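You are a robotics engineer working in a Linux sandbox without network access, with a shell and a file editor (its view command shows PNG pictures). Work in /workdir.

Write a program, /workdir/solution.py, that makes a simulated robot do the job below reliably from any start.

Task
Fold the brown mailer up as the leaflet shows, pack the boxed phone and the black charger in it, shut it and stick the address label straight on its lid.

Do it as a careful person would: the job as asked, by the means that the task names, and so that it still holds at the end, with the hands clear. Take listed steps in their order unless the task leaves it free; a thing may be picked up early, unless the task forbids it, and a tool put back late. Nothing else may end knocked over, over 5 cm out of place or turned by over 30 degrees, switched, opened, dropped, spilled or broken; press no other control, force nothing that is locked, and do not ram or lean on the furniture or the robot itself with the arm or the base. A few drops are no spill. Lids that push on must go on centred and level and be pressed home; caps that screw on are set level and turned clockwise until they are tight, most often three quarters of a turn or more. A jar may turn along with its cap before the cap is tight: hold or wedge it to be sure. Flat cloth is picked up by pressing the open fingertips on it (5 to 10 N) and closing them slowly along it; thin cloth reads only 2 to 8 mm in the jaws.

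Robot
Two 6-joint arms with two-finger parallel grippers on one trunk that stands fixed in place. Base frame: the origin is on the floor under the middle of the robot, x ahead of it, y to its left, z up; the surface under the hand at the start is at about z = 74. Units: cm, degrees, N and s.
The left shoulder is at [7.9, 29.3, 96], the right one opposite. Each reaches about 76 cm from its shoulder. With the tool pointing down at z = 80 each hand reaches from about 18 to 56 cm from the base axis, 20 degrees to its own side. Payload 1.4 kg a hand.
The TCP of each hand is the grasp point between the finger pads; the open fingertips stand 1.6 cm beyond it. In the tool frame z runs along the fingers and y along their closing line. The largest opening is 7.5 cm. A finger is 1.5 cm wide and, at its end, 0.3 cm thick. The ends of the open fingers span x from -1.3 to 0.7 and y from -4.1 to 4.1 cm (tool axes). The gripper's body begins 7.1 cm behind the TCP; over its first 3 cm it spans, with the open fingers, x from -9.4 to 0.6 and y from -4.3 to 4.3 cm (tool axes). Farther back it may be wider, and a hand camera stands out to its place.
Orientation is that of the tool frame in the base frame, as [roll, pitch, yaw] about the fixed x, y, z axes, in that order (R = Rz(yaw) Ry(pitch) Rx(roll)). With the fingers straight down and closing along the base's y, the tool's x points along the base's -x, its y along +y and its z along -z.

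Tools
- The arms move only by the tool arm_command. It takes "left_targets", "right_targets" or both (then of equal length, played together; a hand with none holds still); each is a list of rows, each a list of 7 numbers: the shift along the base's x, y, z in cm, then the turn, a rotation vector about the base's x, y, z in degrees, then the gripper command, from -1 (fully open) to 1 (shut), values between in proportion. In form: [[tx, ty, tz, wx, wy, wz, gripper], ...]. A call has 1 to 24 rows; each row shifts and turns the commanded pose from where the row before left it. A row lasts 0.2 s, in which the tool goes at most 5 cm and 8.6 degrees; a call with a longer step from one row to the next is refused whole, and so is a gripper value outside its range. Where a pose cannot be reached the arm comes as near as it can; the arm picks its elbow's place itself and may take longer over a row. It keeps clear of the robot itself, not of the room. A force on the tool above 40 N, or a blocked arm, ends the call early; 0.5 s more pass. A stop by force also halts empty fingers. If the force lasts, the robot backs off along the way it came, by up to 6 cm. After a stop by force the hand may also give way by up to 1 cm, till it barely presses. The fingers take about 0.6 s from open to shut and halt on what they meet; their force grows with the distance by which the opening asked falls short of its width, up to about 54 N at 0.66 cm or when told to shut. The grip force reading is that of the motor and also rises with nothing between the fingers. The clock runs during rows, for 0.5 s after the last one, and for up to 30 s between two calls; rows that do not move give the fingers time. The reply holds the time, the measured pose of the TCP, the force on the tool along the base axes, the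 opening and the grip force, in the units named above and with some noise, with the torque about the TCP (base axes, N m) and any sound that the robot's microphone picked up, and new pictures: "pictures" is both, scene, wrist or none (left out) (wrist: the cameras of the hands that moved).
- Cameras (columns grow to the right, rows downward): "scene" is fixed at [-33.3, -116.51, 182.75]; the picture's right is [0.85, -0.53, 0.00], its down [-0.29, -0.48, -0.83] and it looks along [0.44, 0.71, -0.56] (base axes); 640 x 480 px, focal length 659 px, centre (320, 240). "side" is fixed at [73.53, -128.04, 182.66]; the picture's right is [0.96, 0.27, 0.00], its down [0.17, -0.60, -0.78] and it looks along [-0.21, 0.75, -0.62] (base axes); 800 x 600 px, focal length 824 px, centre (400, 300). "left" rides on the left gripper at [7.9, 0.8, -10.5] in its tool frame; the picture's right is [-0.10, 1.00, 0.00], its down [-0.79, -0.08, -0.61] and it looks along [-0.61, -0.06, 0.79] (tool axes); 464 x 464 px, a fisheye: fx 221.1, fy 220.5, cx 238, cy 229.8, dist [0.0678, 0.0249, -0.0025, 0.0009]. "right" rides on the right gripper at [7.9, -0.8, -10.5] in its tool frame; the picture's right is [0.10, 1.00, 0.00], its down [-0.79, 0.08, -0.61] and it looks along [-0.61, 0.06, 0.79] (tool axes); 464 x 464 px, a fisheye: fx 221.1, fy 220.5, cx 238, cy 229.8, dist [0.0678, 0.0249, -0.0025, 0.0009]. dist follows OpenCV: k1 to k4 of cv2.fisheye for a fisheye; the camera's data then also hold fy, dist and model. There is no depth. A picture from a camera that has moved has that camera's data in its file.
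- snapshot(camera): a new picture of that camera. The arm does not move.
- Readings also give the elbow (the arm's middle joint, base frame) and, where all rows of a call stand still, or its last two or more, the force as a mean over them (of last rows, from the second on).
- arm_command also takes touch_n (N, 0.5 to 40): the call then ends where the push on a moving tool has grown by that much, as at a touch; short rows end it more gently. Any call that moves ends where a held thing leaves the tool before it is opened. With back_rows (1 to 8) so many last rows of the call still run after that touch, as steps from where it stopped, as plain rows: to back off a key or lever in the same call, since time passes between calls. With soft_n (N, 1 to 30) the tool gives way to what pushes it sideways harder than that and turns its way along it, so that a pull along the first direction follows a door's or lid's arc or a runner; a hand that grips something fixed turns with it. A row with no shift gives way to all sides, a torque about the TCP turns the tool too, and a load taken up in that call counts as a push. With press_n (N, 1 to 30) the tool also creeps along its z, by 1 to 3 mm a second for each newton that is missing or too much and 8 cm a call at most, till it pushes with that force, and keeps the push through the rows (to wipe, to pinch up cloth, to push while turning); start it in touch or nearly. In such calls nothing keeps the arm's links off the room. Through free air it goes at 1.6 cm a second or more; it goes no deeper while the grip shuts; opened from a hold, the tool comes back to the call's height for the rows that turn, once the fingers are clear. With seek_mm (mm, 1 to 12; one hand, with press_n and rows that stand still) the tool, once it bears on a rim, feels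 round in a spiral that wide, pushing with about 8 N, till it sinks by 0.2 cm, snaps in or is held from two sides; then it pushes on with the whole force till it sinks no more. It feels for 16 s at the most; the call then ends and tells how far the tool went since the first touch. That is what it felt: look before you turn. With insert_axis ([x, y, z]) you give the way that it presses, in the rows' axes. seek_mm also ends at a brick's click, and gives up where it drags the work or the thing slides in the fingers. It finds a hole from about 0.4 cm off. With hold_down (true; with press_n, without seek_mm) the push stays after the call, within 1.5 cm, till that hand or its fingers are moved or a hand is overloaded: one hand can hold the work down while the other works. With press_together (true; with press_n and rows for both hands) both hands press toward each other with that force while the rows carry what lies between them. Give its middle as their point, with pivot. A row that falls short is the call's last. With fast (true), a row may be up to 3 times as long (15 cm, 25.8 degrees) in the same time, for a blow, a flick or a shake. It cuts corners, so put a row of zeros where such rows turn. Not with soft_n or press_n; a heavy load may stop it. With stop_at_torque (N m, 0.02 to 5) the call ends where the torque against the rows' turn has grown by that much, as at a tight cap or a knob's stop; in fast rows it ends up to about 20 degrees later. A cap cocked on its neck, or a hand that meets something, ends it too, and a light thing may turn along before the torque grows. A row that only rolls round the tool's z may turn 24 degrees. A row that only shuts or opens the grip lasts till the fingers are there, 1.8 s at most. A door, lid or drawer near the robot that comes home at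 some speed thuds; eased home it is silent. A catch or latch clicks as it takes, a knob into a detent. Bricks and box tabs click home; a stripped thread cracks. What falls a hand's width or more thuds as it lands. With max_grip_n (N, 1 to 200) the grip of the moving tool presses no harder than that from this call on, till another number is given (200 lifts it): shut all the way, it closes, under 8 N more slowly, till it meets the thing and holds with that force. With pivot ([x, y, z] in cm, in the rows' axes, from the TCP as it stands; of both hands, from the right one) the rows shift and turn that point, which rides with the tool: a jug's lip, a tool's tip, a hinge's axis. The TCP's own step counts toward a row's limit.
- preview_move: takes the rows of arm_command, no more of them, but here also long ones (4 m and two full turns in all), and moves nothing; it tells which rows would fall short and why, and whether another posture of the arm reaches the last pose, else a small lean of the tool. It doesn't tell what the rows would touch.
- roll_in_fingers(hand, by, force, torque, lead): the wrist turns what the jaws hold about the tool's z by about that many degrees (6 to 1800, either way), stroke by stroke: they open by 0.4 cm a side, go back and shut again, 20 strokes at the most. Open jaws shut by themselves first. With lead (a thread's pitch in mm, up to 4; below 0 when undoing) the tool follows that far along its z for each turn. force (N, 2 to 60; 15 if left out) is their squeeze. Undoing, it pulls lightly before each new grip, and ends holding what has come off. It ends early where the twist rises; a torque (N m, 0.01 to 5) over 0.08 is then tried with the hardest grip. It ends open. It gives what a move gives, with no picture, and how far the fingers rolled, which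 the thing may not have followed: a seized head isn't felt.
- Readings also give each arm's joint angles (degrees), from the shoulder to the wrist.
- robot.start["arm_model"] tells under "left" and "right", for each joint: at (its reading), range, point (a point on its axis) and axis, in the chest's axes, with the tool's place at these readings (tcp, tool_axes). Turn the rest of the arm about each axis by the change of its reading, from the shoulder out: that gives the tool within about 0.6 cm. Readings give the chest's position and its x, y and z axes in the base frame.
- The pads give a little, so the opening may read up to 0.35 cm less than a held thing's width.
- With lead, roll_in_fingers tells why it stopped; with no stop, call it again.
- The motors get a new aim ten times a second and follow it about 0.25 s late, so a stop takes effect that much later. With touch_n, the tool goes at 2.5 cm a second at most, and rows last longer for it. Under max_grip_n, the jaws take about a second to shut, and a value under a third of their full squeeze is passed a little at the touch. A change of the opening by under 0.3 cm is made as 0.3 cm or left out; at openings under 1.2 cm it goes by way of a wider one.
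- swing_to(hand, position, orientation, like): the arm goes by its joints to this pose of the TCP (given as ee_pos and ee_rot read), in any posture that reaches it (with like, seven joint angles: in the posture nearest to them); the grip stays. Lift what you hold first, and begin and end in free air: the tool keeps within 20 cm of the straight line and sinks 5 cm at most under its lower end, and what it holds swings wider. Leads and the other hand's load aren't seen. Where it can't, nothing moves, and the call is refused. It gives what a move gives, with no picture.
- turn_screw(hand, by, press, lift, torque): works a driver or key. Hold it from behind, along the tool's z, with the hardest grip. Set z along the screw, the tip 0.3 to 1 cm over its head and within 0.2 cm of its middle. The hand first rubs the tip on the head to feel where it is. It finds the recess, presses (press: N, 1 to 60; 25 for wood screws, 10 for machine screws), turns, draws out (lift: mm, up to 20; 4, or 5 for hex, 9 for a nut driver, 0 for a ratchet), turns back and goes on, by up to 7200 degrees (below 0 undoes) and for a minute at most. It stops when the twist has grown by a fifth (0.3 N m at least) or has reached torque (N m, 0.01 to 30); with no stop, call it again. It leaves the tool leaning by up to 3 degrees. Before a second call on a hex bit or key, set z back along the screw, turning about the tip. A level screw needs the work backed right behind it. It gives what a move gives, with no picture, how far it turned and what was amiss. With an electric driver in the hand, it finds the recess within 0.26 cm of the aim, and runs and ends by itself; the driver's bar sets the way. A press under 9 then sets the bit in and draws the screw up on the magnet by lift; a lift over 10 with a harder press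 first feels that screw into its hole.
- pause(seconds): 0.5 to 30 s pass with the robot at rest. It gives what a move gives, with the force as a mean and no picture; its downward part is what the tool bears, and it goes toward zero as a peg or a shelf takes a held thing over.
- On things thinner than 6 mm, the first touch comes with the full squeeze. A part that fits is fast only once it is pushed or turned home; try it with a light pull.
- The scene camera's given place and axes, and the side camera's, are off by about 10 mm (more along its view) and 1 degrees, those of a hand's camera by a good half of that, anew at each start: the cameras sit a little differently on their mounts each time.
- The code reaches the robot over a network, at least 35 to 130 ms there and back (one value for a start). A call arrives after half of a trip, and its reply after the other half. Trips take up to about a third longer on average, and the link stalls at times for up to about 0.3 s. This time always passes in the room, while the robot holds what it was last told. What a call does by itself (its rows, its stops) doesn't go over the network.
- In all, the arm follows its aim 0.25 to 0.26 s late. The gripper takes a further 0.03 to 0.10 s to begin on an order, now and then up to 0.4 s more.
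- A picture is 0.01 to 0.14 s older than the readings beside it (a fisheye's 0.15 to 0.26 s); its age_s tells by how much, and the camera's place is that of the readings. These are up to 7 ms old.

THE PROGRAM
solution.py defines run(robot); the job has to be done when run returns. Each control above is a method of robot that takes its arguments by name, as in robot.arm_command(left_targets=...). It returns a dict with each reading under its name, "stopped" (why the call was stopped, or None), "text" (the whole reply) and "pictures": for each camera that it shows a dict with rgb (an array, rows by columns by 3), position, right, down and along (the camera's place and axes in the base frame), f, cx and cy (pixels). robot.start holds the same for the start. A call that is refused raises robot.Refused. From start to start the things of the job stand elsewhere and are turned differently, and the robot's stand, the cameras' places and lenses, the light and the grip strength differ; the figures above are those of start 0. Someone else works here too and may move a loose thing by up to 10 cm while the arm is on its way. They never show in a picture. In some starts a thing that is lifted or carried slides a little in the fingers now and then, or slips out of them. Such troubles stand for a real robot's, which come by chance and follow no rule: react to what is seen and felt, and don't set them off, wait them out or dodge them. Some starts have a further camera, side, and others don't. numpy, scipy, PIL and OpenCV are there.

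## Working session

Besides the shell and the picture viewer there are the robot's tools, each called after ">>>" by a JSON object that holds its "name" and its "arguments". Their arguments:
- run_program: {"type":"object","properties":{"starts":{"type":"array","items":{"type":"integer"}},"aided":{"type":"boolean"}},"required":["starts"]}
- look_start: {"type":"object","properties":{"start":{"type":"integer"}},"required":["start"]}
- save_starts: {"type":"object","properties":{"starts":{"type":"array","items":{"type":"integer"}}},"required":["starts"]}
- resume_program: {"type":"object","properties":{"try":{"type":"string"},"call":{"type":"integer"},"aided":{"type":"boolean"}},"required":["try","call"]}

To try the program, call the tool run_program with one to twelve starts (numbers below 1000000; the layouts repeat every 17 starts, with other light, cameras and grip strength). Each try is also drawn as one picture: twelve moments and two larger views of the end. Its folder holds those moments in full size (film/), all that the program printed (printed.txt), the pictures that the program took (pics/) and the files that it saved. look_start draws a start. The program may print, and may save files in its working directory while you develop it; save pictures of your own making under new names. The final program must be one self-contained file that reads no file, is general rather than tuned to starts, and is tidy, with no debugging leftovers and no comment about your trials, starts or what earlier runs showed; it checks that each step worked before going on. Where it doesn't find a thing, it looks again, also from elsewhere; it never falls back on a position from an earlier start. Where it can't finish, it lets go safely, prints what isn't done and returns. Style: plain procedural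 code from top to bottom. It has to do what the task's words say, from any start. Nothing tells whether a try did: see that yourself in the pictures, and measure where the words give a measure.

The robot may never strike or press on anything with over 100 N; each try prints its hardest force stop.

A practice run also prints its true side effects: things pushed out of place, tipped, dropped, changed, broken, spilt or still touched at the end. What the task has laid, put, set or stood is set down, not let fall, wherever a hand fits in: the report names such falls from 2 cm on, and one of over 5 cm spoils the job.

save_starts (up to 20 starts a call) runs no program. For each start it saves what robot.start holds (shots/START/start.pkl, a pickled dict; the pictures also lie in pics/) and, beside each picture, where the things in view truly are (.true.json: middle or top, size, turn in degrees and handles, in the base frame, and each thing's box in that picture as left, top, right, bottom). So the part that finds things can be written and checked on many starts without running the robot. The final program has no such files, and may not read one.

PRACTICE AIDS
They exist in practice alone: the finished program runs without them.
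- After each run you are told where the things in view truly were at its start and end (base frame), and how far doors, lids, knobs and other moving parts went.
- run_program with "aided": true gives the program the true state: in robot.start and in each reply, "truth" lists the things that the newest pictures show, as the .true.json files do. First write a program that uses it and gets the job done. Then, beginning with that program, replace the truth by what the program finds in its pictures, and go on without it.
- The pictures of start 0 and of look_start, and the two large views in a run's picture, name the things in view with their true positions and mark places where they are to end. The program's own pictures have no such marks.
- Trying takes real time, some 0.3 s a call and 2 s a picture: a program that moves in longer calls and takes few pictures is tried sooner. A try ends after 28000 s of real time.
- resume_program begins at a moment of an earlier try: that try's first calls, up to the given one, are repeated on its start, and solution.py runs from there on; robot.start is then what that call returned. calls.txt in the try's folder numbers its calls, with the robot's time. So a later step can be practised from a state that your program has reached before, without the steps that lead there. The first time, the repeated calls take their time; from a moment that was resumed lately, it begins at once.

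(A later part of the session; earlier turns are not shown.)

```bash
cd /workdir; cat src/p4_calib.py src/p5_survey.py src/p6_handle.py
```

```text
from p3b_find import *


# ---------------------------------------------------------------- calibration
# The readings miss the true pose by degrees. The fingers, seen by their own camera, give the camera's
# mount; the flat blank, seen from several postures, gives the offsets of the joints.

ERROR_SLACK = vec(1, 1.3, 1.3, 3.5, 1.4, 3, 0.45, 0.2, 0.2, 0.6, 0.6, 0.6, 0.5, 0.5, 0.5)
VIEW_SLACK = vec(0.15, 0.15, 0.15, 0.3, 0.3, 0.3)
FINGER_Z = vec(0.6, 0, -0.6, -1.2, -2.1, -2.8, -3.5, -4.2, -4.9)
FINGER_THICK = vec(0.23, 0.33, 0.44, 0.55, 0.83, 1.12, 1.41, 1.71, 1.99)


def camera_pose(view, error):
    p, R = corrected(view.hand, view.joints, *view.tool, error)
    return p + R @ (view.mount[0] + error[9:12]), R @ rot(error[12:]) @ view.mount[1]


def photograph(hand):
    view = make_view(S.robot.snapshot(camera=hand)['pictures'][hand])
    p, R = view.tool = read_pose(hand)
    view.hand, view.joints, view.opening = hand, read_joints(hand), read_opening(hand)
    view.mount = R.T @ (view.position - p), R.T @ view.axes
    view.position, view.axes = camera_pose(view, S.error[hand])
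    y, z = np.mgrid[-7:7:0.08, -17:1.8:0.08]
    finger = (abs(y) - view.opening / 2 > -0.25 + 0.1 * np.minimum(z, 0)) & (abs(y) - view.opening / 2 < 0.75 - 0.35 * z)
    own = np.where(z > -5.2, finger, abs(y) < max(4.8, 2.7 + view.opening / 2))
    p, R = true_pose(hand)
    pixels = project(view, p + np.c_[np.full(own.sum(), 0.78), y[own], z[own]] @ R.T)
    covered = np.zeros_like(view.open)
    covered[tuple(np.clip(pixels[:, ::-1].round().astype(int), 0, np.array(covered.shape) - 1).T)] = 1
    view.open *= 1 - cv2.dilate(covered, disc(2))
    view.clear *= view.open
    return view


def finger_marks(view, mount, reach):
    """Edges near the fingers' outline, in a picture whose camera is `mount` off its given place."""
    view = SimpleNamespace(**{**vars(view), 'clear': np.ones_like(view.clear),
                              'position': view.mount[0] + mount[:3], 'axes': rot(mount[3:]) @ view.mount[1]})
    pieces = []
    for sign in (1, -1):
        for z, thick, slope in zip(FINGER_Z, FINGER_THICK, np.gradient(FINGER_THICK, FINGER_Z)):
            pieces.append(((0.78, sign * (view.opening / 2 + thick), z), (0, sign * slope / 4, 0.25), (0, sign, 0)))
        pieces.append(((0.78, sign * (view.opening / 2 + 0.07), 1.1), (0, 0.15, 0), (0, 0, 1)))
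    points, halves, outward = (np.array(column, float) for column in zip(*pieces))
    normals, offsets, strength, _ = edge_marks(view, points, halves, reach)
    pixels = project(view, points)
    light = sample(view.tones, pixels[:, None] + normals[:, None] * np.arange(-reach - 2, reach + 3)[:, None])[..., 0]
    outward = np.sign(np.sum((project(view, points + 0.1 * outward) - pixels) * normals, 1))
    brightening = (light[:, 4:] - light[:, :-4]) * outward[:, None]
    return -pose_jacobian(view, points, normals, view.position), offsets, strength * np.clip(2 * brightening - 0.3, 0, 1)


def fit_mount(views):
    """The camera's true place on the hand, from pictures of the open and the shut fingers."""
    mount, information = np.zeros(6), np.diag(ERROR_SLACK[9:] ** -2.)
    for reach, width, last in ((32, 14, 4), (12, 5, 2), (6, 2, 0.8), (3, 0.8, 0.5)):
        J, offsets, strength = map(np.concatenate, zip(*[finger_marks(view, mount, reach) for view in views]))
        step, firmness = pull_to_edges(J, offsets, strength, information, -mount, np.geomspace(width, last, 8))
        mount += step
    spread = np.linalg.inv(firmness) + np.diag(vec(0.05, 0.05, 0.05, 0.2, 0.2, 0.2) ** 2)
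    if support(offsets, strength).mean() < 0.5:
        mount, spread = np.zeros(6), np.diag(ERROR_SLACK[9:] ** 2)
    return mount, np.linalg.inv(np.linalg.cholesky(spread))


def sight_blank(view):
    """Records where the camera stood as seen from the flat blank, and updates the calibration."""
    def best(guesses):
        still, loose = np.full(6, 1e-3), vec(2, 2, 2, 5, 5, 5)
        fit, cameras = max((fit_mailer([view], guess, still, loose, reach=22) for guess in guesses),
                           key=lambda result: result[0].score)
        return fit_mailer(cameras, fit, still, loose, reach=6)

    fit, (camera,) = best([S.mailer])
    if fit.match < 0.6:
        fit, (camera,) = best([S.mailer] + blank_guesses(view))
    if fit.match < 0.52 or fit.seen < 60:
        return
    turn = view.axes @ camera.axes.T
    place = vec(*(view.position + turn @ (fit.origin - camera.position))[:2], heading(turn @ fit.axes))
    if not S.places or np.linalg.norm((place - S.places[-1]) * (1, 1, 0.5)) > 2 + 6 / len(S.sightings):
        S.places.append(place)
    own = np.kron(np.eye(2), camera.axes)
    spread = own.T @ np.linalg.inv(fit.firmness)[6:, 6:] @ own + np.diag(VIEW_SLACK ** 2) / 2
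    S.sightings.append(SimpleNamespace(
        hand=view.hand, joints=view.joints, tool=view.tool, mount=view.mount, place=len(S.places) - 1,
        position=fit.axes.T @ (camera.position - fit.origin), axes=fit.axes.T @ camera.axes,
        weight=np.linalg.inv(np.linalg.cholesky(spread))))
    solve_calibration()


def solve_calibration():
    """Fits the arms' errors and the blank's places to all sightings so far."""
    def misfit(sighting, values):
        position, axes = camera_pose(sighting, values[:15])
        blank = lying(*values[15:])
        seen = blank.axes @ sighting.axes
        return sighting.weight @ np.r_[(position - blank.origin - blank.axes @ sighting.position) @ seen,
                                       rotvec(seen.T @ axes)]

    x = np.concatenate([S.error[hand] for hand in HANDS] + S.places)
    prior, aim = np.eye(len(x)) * 1e-3, x.copy()
    for k, hand in enumerate(HANDS):
        mount, weight = S.mount[hand]
        own = slice(15 * k, 15 * k + 15)
        prior[own, own] = np.diag(np.r_[ERROR_SLACK[:9] ** -2., np.zeros(6)])
        prior[own, own][9:, 9:] = weight.T @ weight
        aim[own] = np.r_[np.zeros(9), mount]
    for round_ in range(5):
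        firmness, pull = prior.copy(), prior @ (aim - x)
        for sighting in S.sightings:
            index = np.r_[15 * HANDS.index(sighting.hand) + np.arange(15), 30 + 3 * sighting.place + np.arange(3)]
            miss = misfit(sighting, x[index])
            J = np.stack([misfit(sighting, x[index] + 0.01 * e) - miss for e in np.eye(18)], 1) * 100
            trust = 1 / (1 + miss @ miss / 25) if round_ > 1 else 1
            firmness[np.ix_(index, index)] += trust * J.T @ J
            pull[index] -= trust * J.T @ miss
        x = x + np.linalg.solve(firmness, pull)
    S.error = {'left': x[:15], 'right': x[15:30]}
    S.places = list(x[30:].reshape(-1, 3))
    S.mailer = lying(*S.places[-1])
from p4_calib import *


# ---------------------------------------------------------------- poses
# Poses are written for the left hand in the mailer's frame and mirrored for the right hand.

FRONT, BACK, OUT, IN = (-1, 0, 0), (1, 0, 0), (0, 1, 0), (0, -1, 0)
ROOM = lying(0, 0, 0)


def lean(forward=0., inward=0.):
    """The way the fingers point when they lean from straight down."""
    return vec(np.tan(np.radians(forward)), -np.tan(np.radians(inward)), -1)


def mirrored(hand, frame=None):
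    frame = frame or S.mailer
    return vec(*frame.origin[:2], TABLE), rot_z(heading(frame.axes)) * (1, SIDE[hand], 1)


def aim(hand, point, along, camera=FRONT, opening=0., finger=None, force=None, frame=None):
    """The command that puts a fingertip, the one toward `finger` if given, on a point."""
    origin, axes = mirrored(hand, frame)
    R = tool_axes(axes @ along, axes @ camera)
    sign = 0 if finger is None else np.sign(R[:, 1] @ axes @ finger)
    return goal(hand, origin + axes @ point, R, opening, sign, None if force is None else axes @ force)


def fingertip(hand, finger=None):
    origin, axes = mirrored(hand)
    p, R = true_pose(hand)
    sign = 0 if finger is None else np.sign(R[:, 1] @ axes @ finger)
    return (p + R @ vec(0, sign * read_opening(hand) / 2, TIP) - origin) @ axes


def above(command, height):
    return shifted(command, UP * height)


def rise(*hands, height=14.):
    """Eases off whatever the hands push on and takes the fingertips straight up to a height."""
    here = {hand: (*read_pose(hand), S.command[hand][2]) for hand in hands}
    move({hand: [pose, above(pose, max(height - fingertip(hand)[2], 0))] for hand, pose in here.items()})


def press(spots, newtons):
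    """Each hand comes down with shut jaws on its spot (point, way of the fingers) and stays pressing."""
    ways = {hand: [aim(hand, *spot, force=-UP * push) for push in (0, min(4, newtons), newtons)]
            for hand, spot in spots.items()}
    travel({hand: [above(way[0], 12), above(way[0], 3)] for hand, way in ways.items()})
    move(ways, speed=0.8, rest=1)


# ---------------------------------------------------------------- the survey

OUTLOOKS = (((34, 17, 23), lean(8, 6)), ((42, 31, 24), lean(22, 0)), ((36, 31, 20), lean(12, 0)))
POSTURES = (((44, 12, 14), lean(15, 10), FRONT), ((46, 10, 12), lean(35, 0), FRONT),
            ((30, 10, 12), lean(-10, 15), FRONT), ((35, 14, 12), lean(0, 0), (-0.5, -0.8, 0)),
            ((33, 15, 14), lean(0, 20), (-0.6, 0.8, 0)), ((38, 6, 11), lean(20, 28), OUT),
            ((36, 14, 13), lean(10, 50), OUT), ((28, 6, 10), lean(15, 28), OUT))


def survey():
    """Calibrates both arms and maps the bench."""
    S.mailer, S.sightings, S.places = lying(36, 0, 0), [], []
    pictures = {hand: [] for hand in HANDS}
    for opening in (OPEN, 0):
        travel({hand: [aim(hand, *OUTLOOKS[0], opening=opening, frame=ROOM)] * 3 for hand in HANDS})
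        for hand in HANDS:
            pictures[hand].append(photograph(hand))
    S.mount = {hand: fit_mount(pictures[hand]) for hand in HANDS}
    views = []
    for hand in HANDS:
        S.error[hand][9:] = S.mount[hand][0]
    for outlook in OUTLOOKS:
        travel({hand: [aim(hand, *outlook, frame=ROOM)] for hand in HANDS})
        for hand in HANDS:
            views.append(photograph(hand))
            sight_blank(views[-1])
    for hand in HANDS:
        for posture in POSTURES:
            travel({hand: [aim(hand, *posture, frame=ROOM)]})
            sight_blank(photograph(hand))
        travel({hand: [aim(hand, *OUTLOOKS[-1], frame=ROOM)]})
    if min(sum(sighting.hand == hand for sighting in S.sightings) for hand in HANDS) < 3:
        raise Trouble('the flat mailer was not found')
    for view in views:
        view.position, view.axes = camera_pose(view, S.error[view.hand])
    S.things = {name: max((find(name, view) for view in views), key=lambda thing: thing.score) for name in SIZE}
    S.wood = np.max([from_above(view, abs(view.tones[..., 1]) < 0.25, 0, 1.) for view in views], 0) > 0.5
    S.mat = np.max([from_above(view, view.tones[..., 2] < -0.45, 0, 1.) for view in views], 0) > 0.5
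from p5_survey import *


# ---------------------------------------------------------------- looking at the mailer

LOOKOUT = ((-3, 17, 19), lean(8, 6))
POSE_SLACK = vec(1.5, 1.5, 0.1, 0.3, 0.3, 5)


def moved(mailer, shift=(0, 0), turn=0., **folds):
    new = lying(*mailer.origin[:2] + shift, heading(mailer.axes) + turn)
    new.folds = {**mailer.folds, **folds}
    return new


def fold_score(views, mailer, name):
    score = 0
    for view in views:
        panel, points, halves, _ = placed_edges(mailer.origin, mailer.axes, mailer.folds, view.position)
        _, offsets, strength, weight = edge_marks(view, points, halves, 4)
        score += weight @ (support(offsets, strength, 1.5) - CHANCE)
    return score


def locate(views, mailer, unsure):
    """The mailer's pose and folds in these views; the folds named in `unsure` are sought over a range."""
    def fit(guess, reach):
        bent = {name: 6 for name in NAMES if name in unsure or abs(guess.folds.get(name, 0)) > 3}
        return fit_mailer(views, guess, POSE_SLACK, VIEW_SLACK, bent, reach)

    def refold(best, cameras):
        for name, (low, high) in unsure.items():
            tries = [SimpleNamespace(**{**vars(best), 'folds': {**best.folds, name: angle}})
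                     for angle in np.arange(low, high + 1, 4.)]
            best = max(tries + [best], key=lambda guess: fold_score(cameras, guess, name))
        return fit(best, 8)

    found = []
    for span, turns in ((3, (0,)), (10.5, (-12, 0, 12))):
        offsets = np.linspace(-span, span, int(span / 3) * 2 + 1)
        fits = [fit(moved(mailer, (x, y), turn), 16) for x in offsets for y in offsets for turn in turns]
        found += [refold(*max(fits, key=lambda result: result[0].score))[0]]
        if found[-1].match > 0.55:
            break
    return max(found, key=lambda result: result.score)


def look(expect=None, unsure=None, hands=HANDS):
    """Takes the free hands to their lookouts and finds the mailer anew. `expect` gives the folds that
    have changed, and `unsure` the range of each fold that may be otherwise."""
    S.mailer.folds.update(expect or {})
    rise(*hands)
    for shift in (0, (-3, 3, 3), (3, 2, 2)):
        travel({hand: [aim(hand, vec(*LOOKOUT[0]) + shift, LOOKOUT[1])] for hand in hands})
        found = locate([photograph(hand) for hand in hands], S.mailer, unsure or {})
        if found.match > 0.45:
            S.mailer = found
            return found.folds
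    raise Trouble('the mailer was not found')


# ---------------------------------------------------------------- the phone and the charger

def spot(name, hand):
    """Looks for a loose thing from above its last place, and from either side of that if need be."""
    x, y, _ = S.things[name].origin
    x = np.clip(x - 4, 30, 48)
    for aside in (0, 12, -12):
        point = (x, np.clip(SIDE[hand] * y + aside, 8, 40), 20)
        travel({hand: [aim(hand, point, lean(max(10, x - 26), 0), frame=ROOM)]})
        thing = find(name, photograph(hand))
        if thing.score > 0.45:
            S.things[name] = thing
            return thing
    raise Trouble(f'the {name} was not found')


def grasp_pose(thing, grasp, opening, give=10):
    """The right hand's fingertips on the table on both sides of a thing."""
    turn, tilt, along = grasp
    axes = rot_z(heading(thing.axes) + turn)
    point = vec(*thing.origin[:2], TABLE + 0.25 + 0.7 * cos_sin(tilt)[1]) + axes[:, 0] * along
    return goal('right', point, axes @ tool_axes(lean(tilt, 0), FRONT), opening, give=give)


def find_grasp(name, tilts, alongs=(0,)):
    """(turn, tilt, shift along the thing) of the most upright grasp that the right arm can take."""
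    thing = S.things[name]
    for along in alongs:
        for tilt in tilts:
            for turn in sorted((0, 180), key=lambda turn: abs(wrapped(heading(thing.axes) + turn - 20))):
                try:
                    pose = grasp_pose(thing, (turn, tilt, along), OPEN, give=1)
                    grasp_pose(thing, (turn, tilt - 4, along), OPEN, give=1)
                except Trouble:
                    continue
                if stand_gap(pose) > 1:
                    return turn, tilt, along
    return None


def holding(name):
    return abs(read_opening('right') - SIZE[name][1]) < 0.7


def pick(name, tilts, alongs=(0,)):
    """Grips the phone or the charger across its width and lifts it a little; returns the grasp."""
    thing = spot(name, 'right')
    for _ in range(4):
        grasp = find_grasp(name, tilts, alongs)
        if grasp is None:
            raise Trouble(f'the {name} lies out of reach')
        pose = grasp_pose(thing, grasp, OPEN)
        travel({'right': [shifted(pose, -pose[1][:, 2] * 4 + UP * 7)]})
        seen = find(name, photograph('right'))
        S.things[name] = seen if seen.score > 0.4 else spot(name, 'right')
        change = np.linalg.norm(S.things[name].origin - thing.origin)
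        twist = wrapped(heading(S.things[name].axes) - heading(thing.axes), 180)
        thing = S.things[name] = lying(*S.things[name].origin[:2], heading(thing.axes) + twist)
        if change < 1.5 and abs(twist) < 8 and seen.score > 0.4:
            break
    pose = grasp_pose(thing, grasp, OPEN)
    travel({'right': [above(pose, 4)]})
    go('right', pose, speed=1.5, rest=1)
    grip('right', 0, max_grip_n=200)
    go('right', shifted(pose, UP * 3, 0), speed=1.5)
    if not holding(name):
        raise Trouble(f'the {name} is not in the fingers')
    return grasp


def area(thing, size, margin):
    local = (table_grid(0, 1.) - thing.origin) @ thing.axes
    return (abs(local[..., :2]) < size[:2] / 2 + margin).all(-1)


def best_cell(blocked, stencil, cost):
    """The (x, y) at which a stencil covers the least that is blocked, for the least cost."""
    covered = cv2.filter2D(blocked.astype(np.float32), -1, stencil.astype(np.float32))
    grid = table_grid(0, 1.)
    return grid[np.unravel_index((covered + cost(grid[..., 0], grid[..., 1])).argmin(), covered.shape)][:2]


def set_aside(name):
    """Lays the phone or the charger where it is easy to take and clear of the work."""
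    other, = {'phone', 'charger'} - {name}
    blocked = (S.zone | area(S.things[other], SIZE[other], 2.5) | ~(S.free | S.mat)) + 0.03 * S.mat
    stencil = (abs(np.stack(np.mgrid[-9:10, -9:10], -1)) <= SIZE[name][:2] / 2 + 1.5).all(-1)
    _, tilt, along = pick(name, (12, 6, 18, 0, 24, -6, 30, -12, 36, 42, 48), (0, -SIZE[name][0] / 5))
    x, y = best_cell(blocked, stencil, lambda x, y: 0.01 * np.hypot(x - 44, y + 30) + np.max(
        [x - 48 - 0.4 * min(tilt, 12), 34 - x, abs(y + 32) - 14, 0 * x], 0) ** 2)
    pose = grasp_pose(lying(x, y, 0), (0, tilt, along), 0)
    go('right', above(S.command['right'], 1), above(pose, 4), rest=1)
    if not holding(name):
        raise Trouble(f'the {name} slipped from the fingers')
    go('right', pose, speed=1., rest=2)
    grip('right', OPEN)
    S.things[name] = lying(x, y, 0)
    rise('right')


# ---------------------------------------------------------------- making room

def blank_area(mailer, margin):
    inside = panel_at((table_grid(0, 1.) - mailer.origin) @ mailer.axes) >= 0
    return cv2.dilate(inside.astype(np.uint8), disc(margin)) > 0


def drag_way(start, end):
    """Poses that lead the blank to its place, keeping away from what stands left of and behind it."""
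    poses = np.array([[*start.origin[:2], heading(start.axes)], [*end.origin[:2], heading(end.axes)]])
    corner = vec(*poses[:, :2].min(0), poses[1, 2])
    return [lying(*pose) for pose in np.r_[np.linspace(poses[0], corner, 5), np.linspace(corner, poses[1], 3)[1:]]]


def plan_room():
    """Chooses where to fold: near the best reach of both arms, with the blank and the fingers clear."""
    S.free = cv2.morphologyEx(S.wood.astype(np.uint8), cv2.MORPH_OPEN, disc(2)) > 0
    for name in ('phone', 'charger'):
        S.free |= area(S.things[name], SIZE[name], 3.5) & ~S.mat
    cells = np.stack(np.mgrid[-32:33, -32:33], -1)
    u, v = cells[..., 0], cells[..., 1]
    stencil = ((panel_at(cells) >= 0) & (u > -9)) | ((abs(u - 1) < 7) & (v > 0) & (v < 29)) | ((u == 29) & (abs(v) < 8)) | (
        (v == -24) & (abs(u) < 5))
    S.place = lying(*best_cell(~S.free, stencil, lambda x, y: 0.05 * (x - 37) ** 2 + 0.02 * y ** 2 + 9 * np.maximum(
        np.maximum(abs(x - 37) - 5, abs(y + 4) - 7), 0)), 0)
    S.zone = blank_area(S.place, 3) | area(S.place, vec(12, 56), 0)
    for pose in drag_way(S.mailer, S.place):
        S.zone |= blank_area(pose, 2)


def in_the_way(name):
    return (area(S.things[name], SIZE[name], 0.5) & S.zone).any() or not find_grasp(name, PACKING_TILTS)


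PACKING_TILTS = (10, 16, 22)


def drag_blank():
    """Both hands press on the blank and slide it to its place."""
    way = drag_way(S.mailer, S.place)
    spot_ = (np.clip(41 - (S.mailer.origin[0] + S.place.origin[0]) / 2, -3, 13), 7, CARD), lean(10, 15)
    press(dict.fromkeys(HANDS, spot_), 6)
    ways = {hand: [] for hand in HANDS}
    for before, pose in zip(way, way[1:] + way[-1:]):
        for hand in HANDS:
            (a, axes_a), (b, axes) = mirrored(hand, before), mirrored(hand, pose)
            pull = (b + axes @ spot_[0] - a - axes_a @ spot_[0]) @ axes
            force = 2.5 * pull / max(np.linalg.norm(pull), 0.5) - 6 * UP
            ways[hand].append(aim(hand, *spot_, force=force, frame=pose))
    for first in range(len(way) - 1):
        move({hand: ways[hand][first:first + 1] for hand in HANDS}, speed=1.5)
    S.mailer = moved(S.place)
```

```bash
cd /workdir; cat src/p7_fold.py src/p9_main.py harness.py dry.py
```

```text
from p6_handle import *


# ---------------------------------------------------------------- folding the box
# A crease springs back to about half of the furthest that it has been bent, so what has to stay
# up by itself is first folded flat.

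def fold(name):
    return S.mailer.folds.get(name, 0)


def fold_back_ear(hand):
    """Lifts the flat ear's edge by the friction of a finger's pad, then pushes the ear over and flat."""
    def pose(out, height, tilt, force=None):
        return aim(hand, (7.8, EAR_V + out, height), lean(12, tilt), opening=5, finger=OUT, force=force)

    press({OTHER[hand]: ((8, 6, CARD), lean(15, 10))}, 12)
    travel({hand: [above(pose(6.5, 0, 15), 10), above(pose(6.5, 0, 15), 3)]})
    if fold(hand + ' back ear') < 12:
        go(hand, pose(6.5, 0, 15), pose(6.5, 0, 15, (0, 0, -4)), speed=1, rest=1)
        go(hand, pose(5.07, 0, 15, (0, -2, -4)), pose(5.07, 0, 15, (0, -8, -3)), speed=1, rest=1)
        flick = []
        for angle in (14, 28, 42, 55):
            c, s = cos_sin(angle)
            flick.append(pose(5.07 * c, 5.07 * s + 0.7, 15 - 0.4 * angle, (0, -8 * c, -5.6 * s)))
        go(hand, *flick, speed=4.9, turn=8.5)
        go(hand, pose(7, 5, 25), pose(6.3, 1, 25))
    way = [pose(6.3, 0, 25, (0, 0, -3)), pose(4, 0, 25, (0, -3, -2)), pose(3.3, 1.2, 25, (0, -2, 0))]
    for angle in range(40, 161, 20):
        c, s = cos_sin(angle)
        way.append(pose(3.6 * c, 3.6 * s + CARD, 25 - 0.06 * angle, (0, -1.5 * s, 1.5 * c)))
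    go(hand, *way, pose(-3.6, 0.6, 15, (0, 0, -8)), speed=1.5, rest=1)
    go(hand, pose(-3.6, 0.9, 15), pose(-1, 6, 15), pose(2, 9, 15))


def back_ear_stands(hand):
    name = hand + ' back ear'
    return 72 < look({name: 90}, {name: (0, 120)})[name] < 115


def back_ear_pose(hand, angle, tilt, opening=0., push=0.):
    """Jaws round the standing back ear, when the back wall is at this angle."""
    c, s = cos_sin(angle)
    point = (DEPTH + 3.3 * c - 2.9 * s, EAR_V, CARD / 2 + 3.3 * s + 2.9 * c)
    return aim(hand, point, lean(tilt, 0), opening=opening, force=-UP * push)


def turn_back_wall(hand, start, end, tilt):
    """Takes a back ear in the jaws and turns the back wall with it."""
    travel({hand: [above(back_ear_pose(hand, start, tilt + 8, 4.5), 7)]})
    go(hand, back_ear_pose(hand, start, tilt, 4.5), rest=1)
    grip(hand, 0, max_grip_n=200)
    if S.pinching:
        let_go(S.pinching)
    S.pinching = hand
    go(hand, *[back_ear_pose(hand, angle, tilt + angle - start, push=3) for angle in np.linspace(start, end, 9)], rest=2)


def let_go(hand):
    """Opens the jaws on a piece of card and draws them off it."""
    go(hand, (*read_pose(hand), S.command[hand][2]), speed=1.5)
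    grip(hand, 4)
    go(hand, shifted(S.command[hand], UP * 2 - S.command[hand][1][:, 2] * 7))
    S.pinching = None if S.pinching == hand else S.pinching


def crease_back_wall():
    """Bends the back wall for good, so that the lid's weight can tip the front of the blank up."""
    start = fold('back')
    turn_back_wall('right', start, start + 54 - fold('base'), 1)
    go('right', *[back_ear_pose('right', start + angle, 1 + angle, push=1) for angle in (45, 36, 27, 19)], rest=1)
    let_go('right')


def back_wall_creased():
    folds = look({'base': 0, 'back': 0}, {'base': (0, 32), 'back': (0, 32)})
    return folds['base'] + folds['back'] > 12


def push_front_wall(start, end):
    """The left hand's near finger pushes the front wall round its crease, as hard as that takes."""
    def pose(angle, force=None, radius=4.7):
        c, s = cos_sin(angle)
        point = (-DEPTH - radius * c - 0.3 * s, 3.5, 0.45 + radius * s - 0.3 * c)
        return aim('left', point, lean(20 - 0.15 * max(angle - 45, 0), 28), OUT, 6, FRONT, force)

    angle, push = start, 2.
    for _ in range(24):
        c, s = cos_sin(angle)
        go('left', pose(min(angle + 14, end), (push * s, 0, push * c)), speed=1.2)
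        u, _, z = fingertip('left', FRONT)
        before, angle = angle, np.degrees(np.arctan2(z - 0.45, -DEPTH - u)) + 4
        if angle > end - 4:
            break
        push = np.clip(push + 0.2 * (14 - angle + before), 1, 12)
    if end > 150:
        go('left', pose(178, (0, 0, -11), 4.6), speed=1, rest=1)
    go('left', *[pose(back) for back in np.arange(min(angle, 170), 0.57 * end - 30, -15)], speed=2)


def fold_front_wall():
    def pose(u, height):
        return aim('left', (u, 3.5, max(height, 0.6)), lean(18, 28), OUT, 6, FRONT)

    if fold('front') < 22:
        slope = np.tan(np.radians(fold('base') + fold('back')))
        press({'right': ((8.5, 0.5, CARD), lean(8, 24))}, 4)
        travel({'left': [above(pose(-13, 18.4 * slope - 2.5), 9), pose(-13, 18.4 * slope - 2.5)]})
        go('left', pose(-11.3, 16.7 * slope - 2.1), pose(-10, 15.4 * slope - 2.4), speed=1, rest=1)
        rise('right', height=9)
        press({'right': ((-2.2, 0.5, CARD), lean(5, 28))}, 13)
        push_front_wall(30, 90)
        rise('right', height=9)
        press({'right': ((2.8, 0.5, CARD), lean(5, 28))}, 14)
        push_front_wall(25, 170)
    else:
        c, s = cos_sin(fold('front'))
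        press({'right': ((2.8, 0.5, CARD), lean(5, 28))}, 14)
        before = pose(-DEPTH - 6.5 * c - 1.8, 4.7 * s - 1)
        travel({'left': [above(before, 9), before]})
        push_front_wall(fold('front') - 20, 170)


def front_wall_stands():
    expect = {'front': 88, 'left front ear': -35, 'right front ear': -35}
    return 74 < look(expect, {'base': (0, 32), 'back': (0, 32), 'front': (0, 110), 'left front ear': (-50, 10),
                              'right front ear': (-50, 10)})['front'] < 110


def fold_front_ear(hand):
    """Turns the ear of the standing front wall inward in the jaws, then pinches it flat on the wall."""
    wall = rot_y(fold('front') - 90)

    def gripped(angle, opening, jaws=None, radius=3.9):
        (c, s), (jaw_c, jaw_s) = cos_sin(angle), cos_sin(angle if jaws is None else jaws)
        point = vec(-DEPTH, EAR_V, CARD / 2) + wall @ (radius * s, radius * c, 3.4)
        return aim(hand, point, wall @ -UP, wall @ (-jaw_s, -jaw_c, 0), opening, (-jaw_c, jaw_s, 0))

    def swept(angle, opening, push=0.):
        c, s = cos_sin(angle)
        point = (-DEPTH + 3.3 * s - 0.9 * max(c, 0) - 0.2 * min(c, 0), EAR_V + 3.3 * c + 1.8 * s * s, 3.4)
        return aim(hand, point, lean(0, 22), OUT, opening, BACK, vec(c, -s, 0) * push)

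    press({OTHER[hand]: ((-0.5, 13, CARD), lean(12, 8))}, 12)
    if fold(hand + ' front ear') < 62:
        travel({hand: [above(gripped(-62, OPEN, 35, 3.6), 9), gripped(-62, OPEN, 35, 3.6)]})
        closing = zip((-45, -30, -15, 0, 8, 15, 25, 35), (7, 6, 5, 4, 3, 2, 1, 0.5))
        go(hand, *[gripped(angle, opening, 35, 3.6) for angle, opening in closing], speed=1, rest=1, max_grip_n=25)
        go(hand, gripped(35, 0), rest=3)
        go(hand, *[gripped(angle, 0) for angle in range(50, 151, 10)], rest=1)
        go(hand, *[gripped(angle, 0) for angle in range(140, 89, -10)])
        go(hand, gripped(90, 3), gripped(90, 3), above(gripped(90, 3), 6), max_grip_n=200)
    go(hand, above(swept(60, 7), 7), swept(60, 7))
    closing = zip((80, 100, 120, 135, 150, 165), (7, 7, 6, 4.5, 3, 2))
    go(hand, *[swept(angle, opening, 1) for angle, opening in closing], speed=0.8, rest=1)
    go(hand, aim(hand, (0.15 - DEPTH, 6.2, 3.4), lean(0, 22), OUT), speed=0.5, rest=4, max_grip_n=200)
    go(hand, *[swept(angle, opening) for angle, opening in ((165, 2), (140, 4), (120, 6), (90, 7))], speed=1)
    go(hand, above(swept(80, 7), 7), speed=2)


def front_ear_stands(hand):
    name = hand + ' front ear'
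    return look({name: 92}, {'base': (0, 32), 'back': (0, 32), name: (-50, 110)})[name] > 80


def hold_back_wall_up():
    """Leaves the right hand holding the back wall upright by its ear; the left wrist starts the turn."""
    angle = fold('back')
    if angle < 38:
        turn_back_wall('left', angle, 50, -2)
        angle = 48
    turn_back_wall('right', angle, 89, angle - 48)
    look({'base': 0, 'back': 88}, {'back': (70, 100)}, hands=('left',))


def hold_wall(hand):
    def pose(opening, push=0.):
        return aim(hand, (-1.5, 9.53, 3.6), lean(22, 0), opening=opening, force=-UP * push)

    travel({hand: [above(pose(4), 7)]})
    go(hand, pose(4), rest=1)
    grip(hand, 0, max_grip_n=200)
    go(hand, pose(0, 4), speed=1, rest=1)
    S.pinching = hand


def raise_side(hand):
    """The other hand rocks the box so that a finger gets under the side, which it then pushes up."""
    def pose(angle, radius, push=0.):
        c, s = cos_sin(angle)
        return aim(hand, (-1, WIDTH + radius * c + 0.3 * s, radius * s - 0.3 * c), lean(15, 20), opening=6,
                   finger=OUT, force=vec(0, -s, c) * push)

    holder, level = OTHER[hand], S.command[OTHER[hand]]
    origin, axes = mirrored(holder)
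    go(holder, turned(level, origin + axes[:, 1] * WIDTH, axes[:, 0] * 6 * SIDE[hand]), rest=1)
    travel({hand: [above(pose(9, 15.7), 10), pose(9, 15.7)]})
    go(hand, pose(8.5, 12.8), speed=1, rest=1)
    move({hand: [pose(angle, 12, 1.5) for angle in (20, 30, 40)], holder: [level]}, speed=1.2, rest=1)
    go(hand, *[pose(angle, 11.3, 1.5) for angle in range(50, 111, 10)], speed=1.5, rest=1)
    go(hand, pose(80, 11.7), pose(55, 12.3), pose(45, 15.7), above(pose(45, 15.7), 7), speed=2.5)


def roll_side(hand):
    """Rolls the side's outer half in over the ears, then draws it down till its tabs click in."""
    def pose(angle, tilt, opening, push=3., top=(9.5, 6.65)):
        c, s = cos_sin(angle)
        point = (-1.5, top[0] + 4.3 * c + 0.45 * s, top[1] + 4.3 * s - 0.45 * c)
        return aim(hand, point, lean(22 / cos_sin(tilt)[0] ** 0.8, tilt), FRONT, opening, IN, vec(0, -s, c) * push)

    def astride(v, opening):
        return aim(hand, (-1.5, v, 1.1), lean(22, 0), opening=opening)

    behind = pose(50, 45, 2, 0, (17.5, 4.5))
    travel({hand: [above(behind, 6), behind]})
    go(hand, pose(70, 48, 4, 1, (14.5, 5.3)), pose(85, 52, 6, 1, (12, 6.3)), pose(100, 55, 7, 2), pose(120, 55, 7),
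       pose(135, 52, 7), pose(150, 46, 6.7), pose(165, 40, 6.4), pose(180, 32, 6), speed=1.2, rest=1)
    go(hand, pose(195, 24, 5.6, 2), pose(210, 16, 5, 1), pose(225, 10, 4.2, 1), pose(240, 5, 3.4, 0), speed=1, rest=1)
    go(hand, astride(8.7, 3.2), speed=0.5, rest=1, max_grip_n=200)
    go(hand, astride(9.1, 2.2), astride(9.5, 0), speed=0.5, rest=4)
    point, S.heard = fingertip(hand), ''
    grip(hand, 0, max_grip_n=10)
    for push in (8, 16, 20, 24):
        if S.heard.count('click') < 2:
            go(hand, aim(hand, point, lean(22, 0), force=-UP * push), speed=1, rest=1)
    let_go(hand)


def fold_side(hand):
    if hand == 'left':
        hold_back_wall_up()
    else:
        hold_wall('left')
    raise_side(hand)
    roll_side(hand)
    let_go(OTHER[hand])


def side_locked(hand):
    wall, rim, liner = (f'{hand} {part}' for part in ('wall', 'rim', 'liner'))
    folds = look({wall: 90, rim: 82, liner: 98, 'base': 0, 'back': 88, 'front': 89},
                 {'back': (30, 100), wall: (0, 100), liner: (0, 100)})
    return folds[wall] > 80 and folds[rim] + folds[liner] > 165
from functools import partial
from p7_fold import *


# ---------------------------------------------------------------- the job

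def make_room():
    plan_room()
    for name in ('charger', 'phone'):
        if in_the_way(name):
            set_aside(name)


def room_made():
    rise(*HANDS)
    for name in ('charger', 'phone'):
        spot(name, 'right')
    look()
    return not (in_the_way('charger') or in_the_way('phone'))


def blank_in_place():
    look()
    return np.linalg.norm(S.mailer.origin - S.place.origin) < 1.5 and abs(heading(S.mailer.axes)) < 4


def for_hands(text, act, check, hands=HANDS):
    return [(text.format(hand), partial(act, hand), partial(check, hand)) for hand in hands]


STEPS = [
    ('find the things', survey, lambda: True),
    ('make room', make_room, room_made),
    ('slide the blank to its place', drag_blank, blank_in_place),
    *for_hands('fold the {} back ear', fold_back_ear, back_ear_stands),
    ('crease the back wall', crease_back_wall, back_wall_creased),
    ('fold the front wall', fold_front_wall, front_wall_stands),
    *for_hands('fold the {} front ear', fold_front_ear, front_ear_stands),
    *for_hands('roll the {} side in', fold_side, side_locked),
]


def back_off():
    for hand in HANDS:
        let_go(hand)


def carry_out(name, act, check):
    for _ in range(4):
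        try:
            act()
        except (Trouble, S.robot.Refused) as trouble:
            print(f'Trouble trying to {name}: {trouble}')
            back_off()
        if check():
            return
    raise Trouble('it failed four times')
# dev only: recorder + checkpoints around the program in src/
import sys,os,pickle,glob,traceback,importlib,time,json
sys.path[:0]=['/workdir/src','/workdir']
import numpy as np
np.set_printoptions(precision=2,suppress=True,linewidth=220,legacy='1.25')
import p9_main as M, p4_calib, p2_arm
from p9_main import *
MODS=[m for k,m in sys.modules.items() if re.match(r'p\d\w?_',k)]
def patch(name,f):
    for m in MODS:
        if hasattr(m,name): setattr(m,name,f)
D=SimpleNamespace(n=0,truth={},step='',cam='side',film=False,views=0)
def log(*a):
    with open('log.txt','a') as f: print(*a,file=f)
def ab(n): return ''.join(w[0] for w in n.replace('brown mailer ','').split())
def tstate(all=False):
    out={ab(k):round(t['now']) for k,t in D.truth.items() if 'now' in t and (all or abs(t['now'])>3)}
    m=D.truth.get('brown mailer'); s=f"M({m['centre'][0]},{m['centre'][1]},{m['yaw']+90:.0f},t{m['tilt']})" if m else ''
    return s+' '+' '.join(f'{k}={v}' for k,v in sorted(out.items()))
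def where():
    fr=[x for x in traceback.extract_stack() if '/src/p' in x.filename and x.name not in('move','play','carry_out','go','grip','travel','photograph','<listcomp>','<dictcomp>','<genexpr>')]
    return '>'.join(f'{x.name}:{x.lineno}' for x in fr[-2:])
class Rec:
    def __init__(f,robot): f.r=robot; f.start=robot.start; f.Refused=robot.Refused; f.take(robot.start,0)
    def take(f,r,n=1):
        D.n+=n
        for t in r.get('truth') or []: D.truth[t['name']]=t
        return r
    def snapshot(f,camera):
        r=f.take(f.r.snapshot(camera=camera)); return r
    def pause(f,**k): return f.take(f.r.pause(**k))
    def preview_move(f,**k): D.n+=1; return f.r.preview_move(**k)
    def arm_command(f,**k):
        film=D.film and not where().startswith(D.skip); r=f.take(f.r.arm_command(**k)); S.reading=r; out=[]
        for h in HANDS:
            if h+'_targets' in k or film:
                t=fingertip(h) if hasattr(S,'mailer') else vec(0,0,0)
                out.append(f"{h[0].upper()}{t.round(1)} w{r[h+'_gripper_width']:.1f} F{np.round(r[h+'_contact_force']).astype(int)}".replace('  ',' '))
        short=[v for x,v in r.items() if 'out of reach' in x]; n=D.n
        if film: f.take(f.r.snapshot(camera=D.cam))
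        log(f'#{n}',where(),*out,r.get('heard') or '',('STOP '+r['stopped'][:90]) if r['stopped'] else '',('SHORT '+short[0]) if short else '',tstate() if film else '')
        return r
def checkpoint(index):
    D.marks[index]=(D.n,S.reading['time'],pickle.dumps(({k:v for k,v in vars(S).items() if k not in('robot','reading')},D.truth)))
    pickle.dump(D.marks,open('marks.pkl','wb'))
def run(robot,until=None,film=(),extra=None,resume=None,skip=('look','zzz'),keep=True):
    rec=Rec(robot); first=0; D.marks={}; D.skip=tuple(skip)
    D.cam='side' if robot.start['time']>0 or 'side' in robot.start['pictures'] else 'scene'
    if robot.start['time']>0:
        t=robot.start['time']; cands=[]
        for p in sorted(glob.glob(f'/workdir/runs/{resume}*/marks.pkl')):
            marks=pickle.load(open(p,'rb')); cands+=[(abs(v[1]-t),k,marks) for k,v in marks.items()]
        e,first,marks=min(cands,key=lambda c:c[:2]); D.marks={k:v for k,v in marks.items() if k<first}
        D.n=marks[first][0]; state,D.truth=pickle.loads(marks[first][2]); vars(S).update(state); S.robot,S.reading=rec,robot.start
        D.cam=getattr(S,'devcam','side'); log('resumed',first,round(e,2))
    else: set_up(rec); S.devcam=D.cam
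    real_photo=p4_calib.photograph
    def photo(hand):
        snap=rec.snapshot; got={}
        def spy(camera): r=snap(camera); got.update(r['pictures'][camera]); return r
        rec.snapshot=spy; v=real_photo(hand); rec.snapshot=snap; v.n=D.n
        if keep:
            with open('views.pkl','ab') as f: pickle.dump((D.n,D.step,where(),hand,got,{k:x for k,x in S.reading.items() if k not in('pictures','text','truth','arm_model')},dict(S.error),getattr(S,'mailer',None),dict(D.truth)),f)
        return v
    patch('photograph',photo)
    if hasattr(M,'look'):
        real_look=M.look
        def look(*a,**k):
            r=real_look(*a,**k); m=S.mailer
            log(f"   LOOK {m.origin[0]:.1f},{m.origin[1]:.1f},{heading(m.axes):.0f} z{m.origin[2]-74:.1f} m{getattr(m,'match',0):.2f}",' '.join(f'{ab(k)}={v:.0f}' for k,v in sorted(m.folds.items()) if abs(v)>3),'| T',tstate()); return r
        patch('look',look)
    M.print=lambda *a:(print(*a),log(*a))
    try:
        for index,(name,act,check) in list(enumerate(M.STEPS))[first:]:
            S.reading=rec.take(robot.pause(seconds=.5))
            D.step=name; checkpoint(index)
            if until is not None and index>until: break
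            D.film=index in film; log(f'== {index} {name} @{D.n}'); t0=time.process_time(); M.carry_out(name,act,check); log(f'   done cpu {time.process_time()-t0:.0f}s',tstate())
        if extra: D.film=False; extra()
    except (Trouble,robot.Refused) as e:
        print('TROUBLE',D.step,e); log('TROUBLE',e,traceback.format_exc()[-700:])
    print('end',D.step,tstate())
# offline reach / hand-hand check: python dry.py FIRST LAST  x,y ...
import sys,os,pickle,traceback
sys.path[:0]=['/workdir']; os.makedirs('/tmp/dry',exist_ok=True); os.chdir('/tmp/dry')
from harness import *
import p2_arm
from scipy.spatial.transform import Rotation as Rot
X=np.array([[0,.3,1,.7],[-1,.7,-2,1.3],[-3,1,-5,2],[7.9,0,-10.5,2.5],[-7.5,2.5,-8.5,2],[-1,2.5,-8.5,2],[-3,0,-13,3.5],[-3,0,-18,3.5],[-8,0,-12,2.5],[3,0,-13,1.5],[-3,0,-23,3.5]],float)
C=np.vstack([X[:,:3],X[:,:3]*[1,-1,1]]); RR=np.r_[X[:,3],X[:,3]]
def balls(p,R,w):
    c=C.copy(); c[:3,1]+=w/2; c[len(X):len(X)+3,1]-=w/2; return p+c@R.T
W={}
def warn(kind,val):
    fr=[x for x in traceback.extract_stack() if re.search('src/p[6-9]',x.filename) and x.name[0]!='<' and x.name not in('pose','carry_out')]
    k=(f'{fr[-1].name}:{fr[-1].lineno}',kind); W[k]=max(W.get(k,-99),round(float(val),1))
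class Fake:
    Refused=Trouble
    def __init__(f):
        st=pickle.load(open('/workdir/shots/0/start.pkl','rb')); f.start=st
        f.st={h:[vec(35,17*SIDE[h],95),tool_axes(lean(),FRONT),0.] for h in HANDS}; f.q={}
    def reply(f):
        r={'time':0,'stopped':None,'text':'','heard':'click, click'}
        for h in HANDS:
            p,R,w=f.st[h]; r.update({h+'_ee_pos':p,h+'_ee_rot':Rot.from_matrix(R).as_euler('xyz',degrees=True),h+'_contact_force':[0,0,0],h+'_gripper_width':max(w,getattr(f,'held',0)),h+'_joint angles':np.insert(f.q.get(h,S.arm[h].zero),2,0)})
        return r
    def pause(f,**k): return f.reply()
    def arm_command(f,**k):
        for i in range(max(len(k.get(h+'_targets',[])) for h in HANDS)):
            for h in HANDS:
                if h+'_targets' in k or h not in f.q:
                    r=k.get(h+'_targets',[[0]*6+[1]]*24)[i]; p,R,g=f.st[h]; f.st[h]=[p+r[:3],rot(r[3:6])@R,(1-r[6])*3.75]
                    f.q[h],e,a=real_inverse(h,*f.st[h][:2],np.zeros(3))
                    if a>2 or e>.3: warn(h[0]+' rowreach',a+10*e)
                    lo=(balls(*f.st[h])[:,2]-RR)[np.arange(22)%11>2].min()-74
                    if lo<0: warn(h[0]+' low',-lo)
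            d=(np.linalg.norm(balls(*f.st['left'])[:,None]-balls(*f.st['right'])[None],axis=-1)-RR[:,None]-RR).min()
            if d<.6: warn('hands',.6-d)
            for h in HANDS:
                P=forward(h,f.q[h])[2]; L=np.array([P[2]+(P[3]-P[2])*t for t in np.linspace(0,1,7)]+[P[4]]); g=OTHER[h]
                P=forward(g,f.q[g])[2]; B=np.vstack([balls(*f.st[g]),[P[2]+(P[3]-P[2])*t for t in np.linspace(0,1,7)],[P[4]]])
                e=(np.linalg.norm(L[:,None]-B[None],axis=-1)-4-np.r_[RR,[4]*8]).min()
                if e<3: warn('arms',3-e)
        return f.reply()
real_inverse=p2_arm.inverse; real_off=p2_arm.off_the_stand
def inv(h,*a):
    q,e,l=real_inverse(h,*a)
    if l>1: warn(h[0]+' lean',l)
    return q,e,l
def off(c):
    o=real_off(c)
    if apart(c,o)[1]>1: warn('stand',apart(c,o)[1])
    return o
patch('inverse',inv); patch('off_the_stand',off); patch('photograph',lambda h:None)
def loc(views,m,unsure):
    m.match=1
    if 'base' in unsure and m.folds.get('back',0)<30: m.folds.update(base=17,back=0)
    return m
patch('locate',loc)
def setup(x,y,yaw=0):
    f=Fake(); set_up(f); S.reading=f.reply(); S.command={h:tuple(f.st[h]) for h in HANDS}; S.mailer=lying(x,y,yaw); S.place=lying(x,y,0); W.clear(); return f
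if __name__=='__main__':
  for a in sys.argv[3:]:
    setup(*map(float,a.split(','))); i0=int(sys.argv[1])
    if i0>5: S.mailer.folds.update(base=17,back=0,front=85*(i0>6))
    for name,act,check in M.STEPS[i0:int(sys.argv[2])+1]:
        try: act(); check()
        except Trouble as e: print(a,name,'TROUBLE',e)
    print(a,'; '.join(f'{k[0]} {k[1]} {v}' for k,v in W.items()))
```

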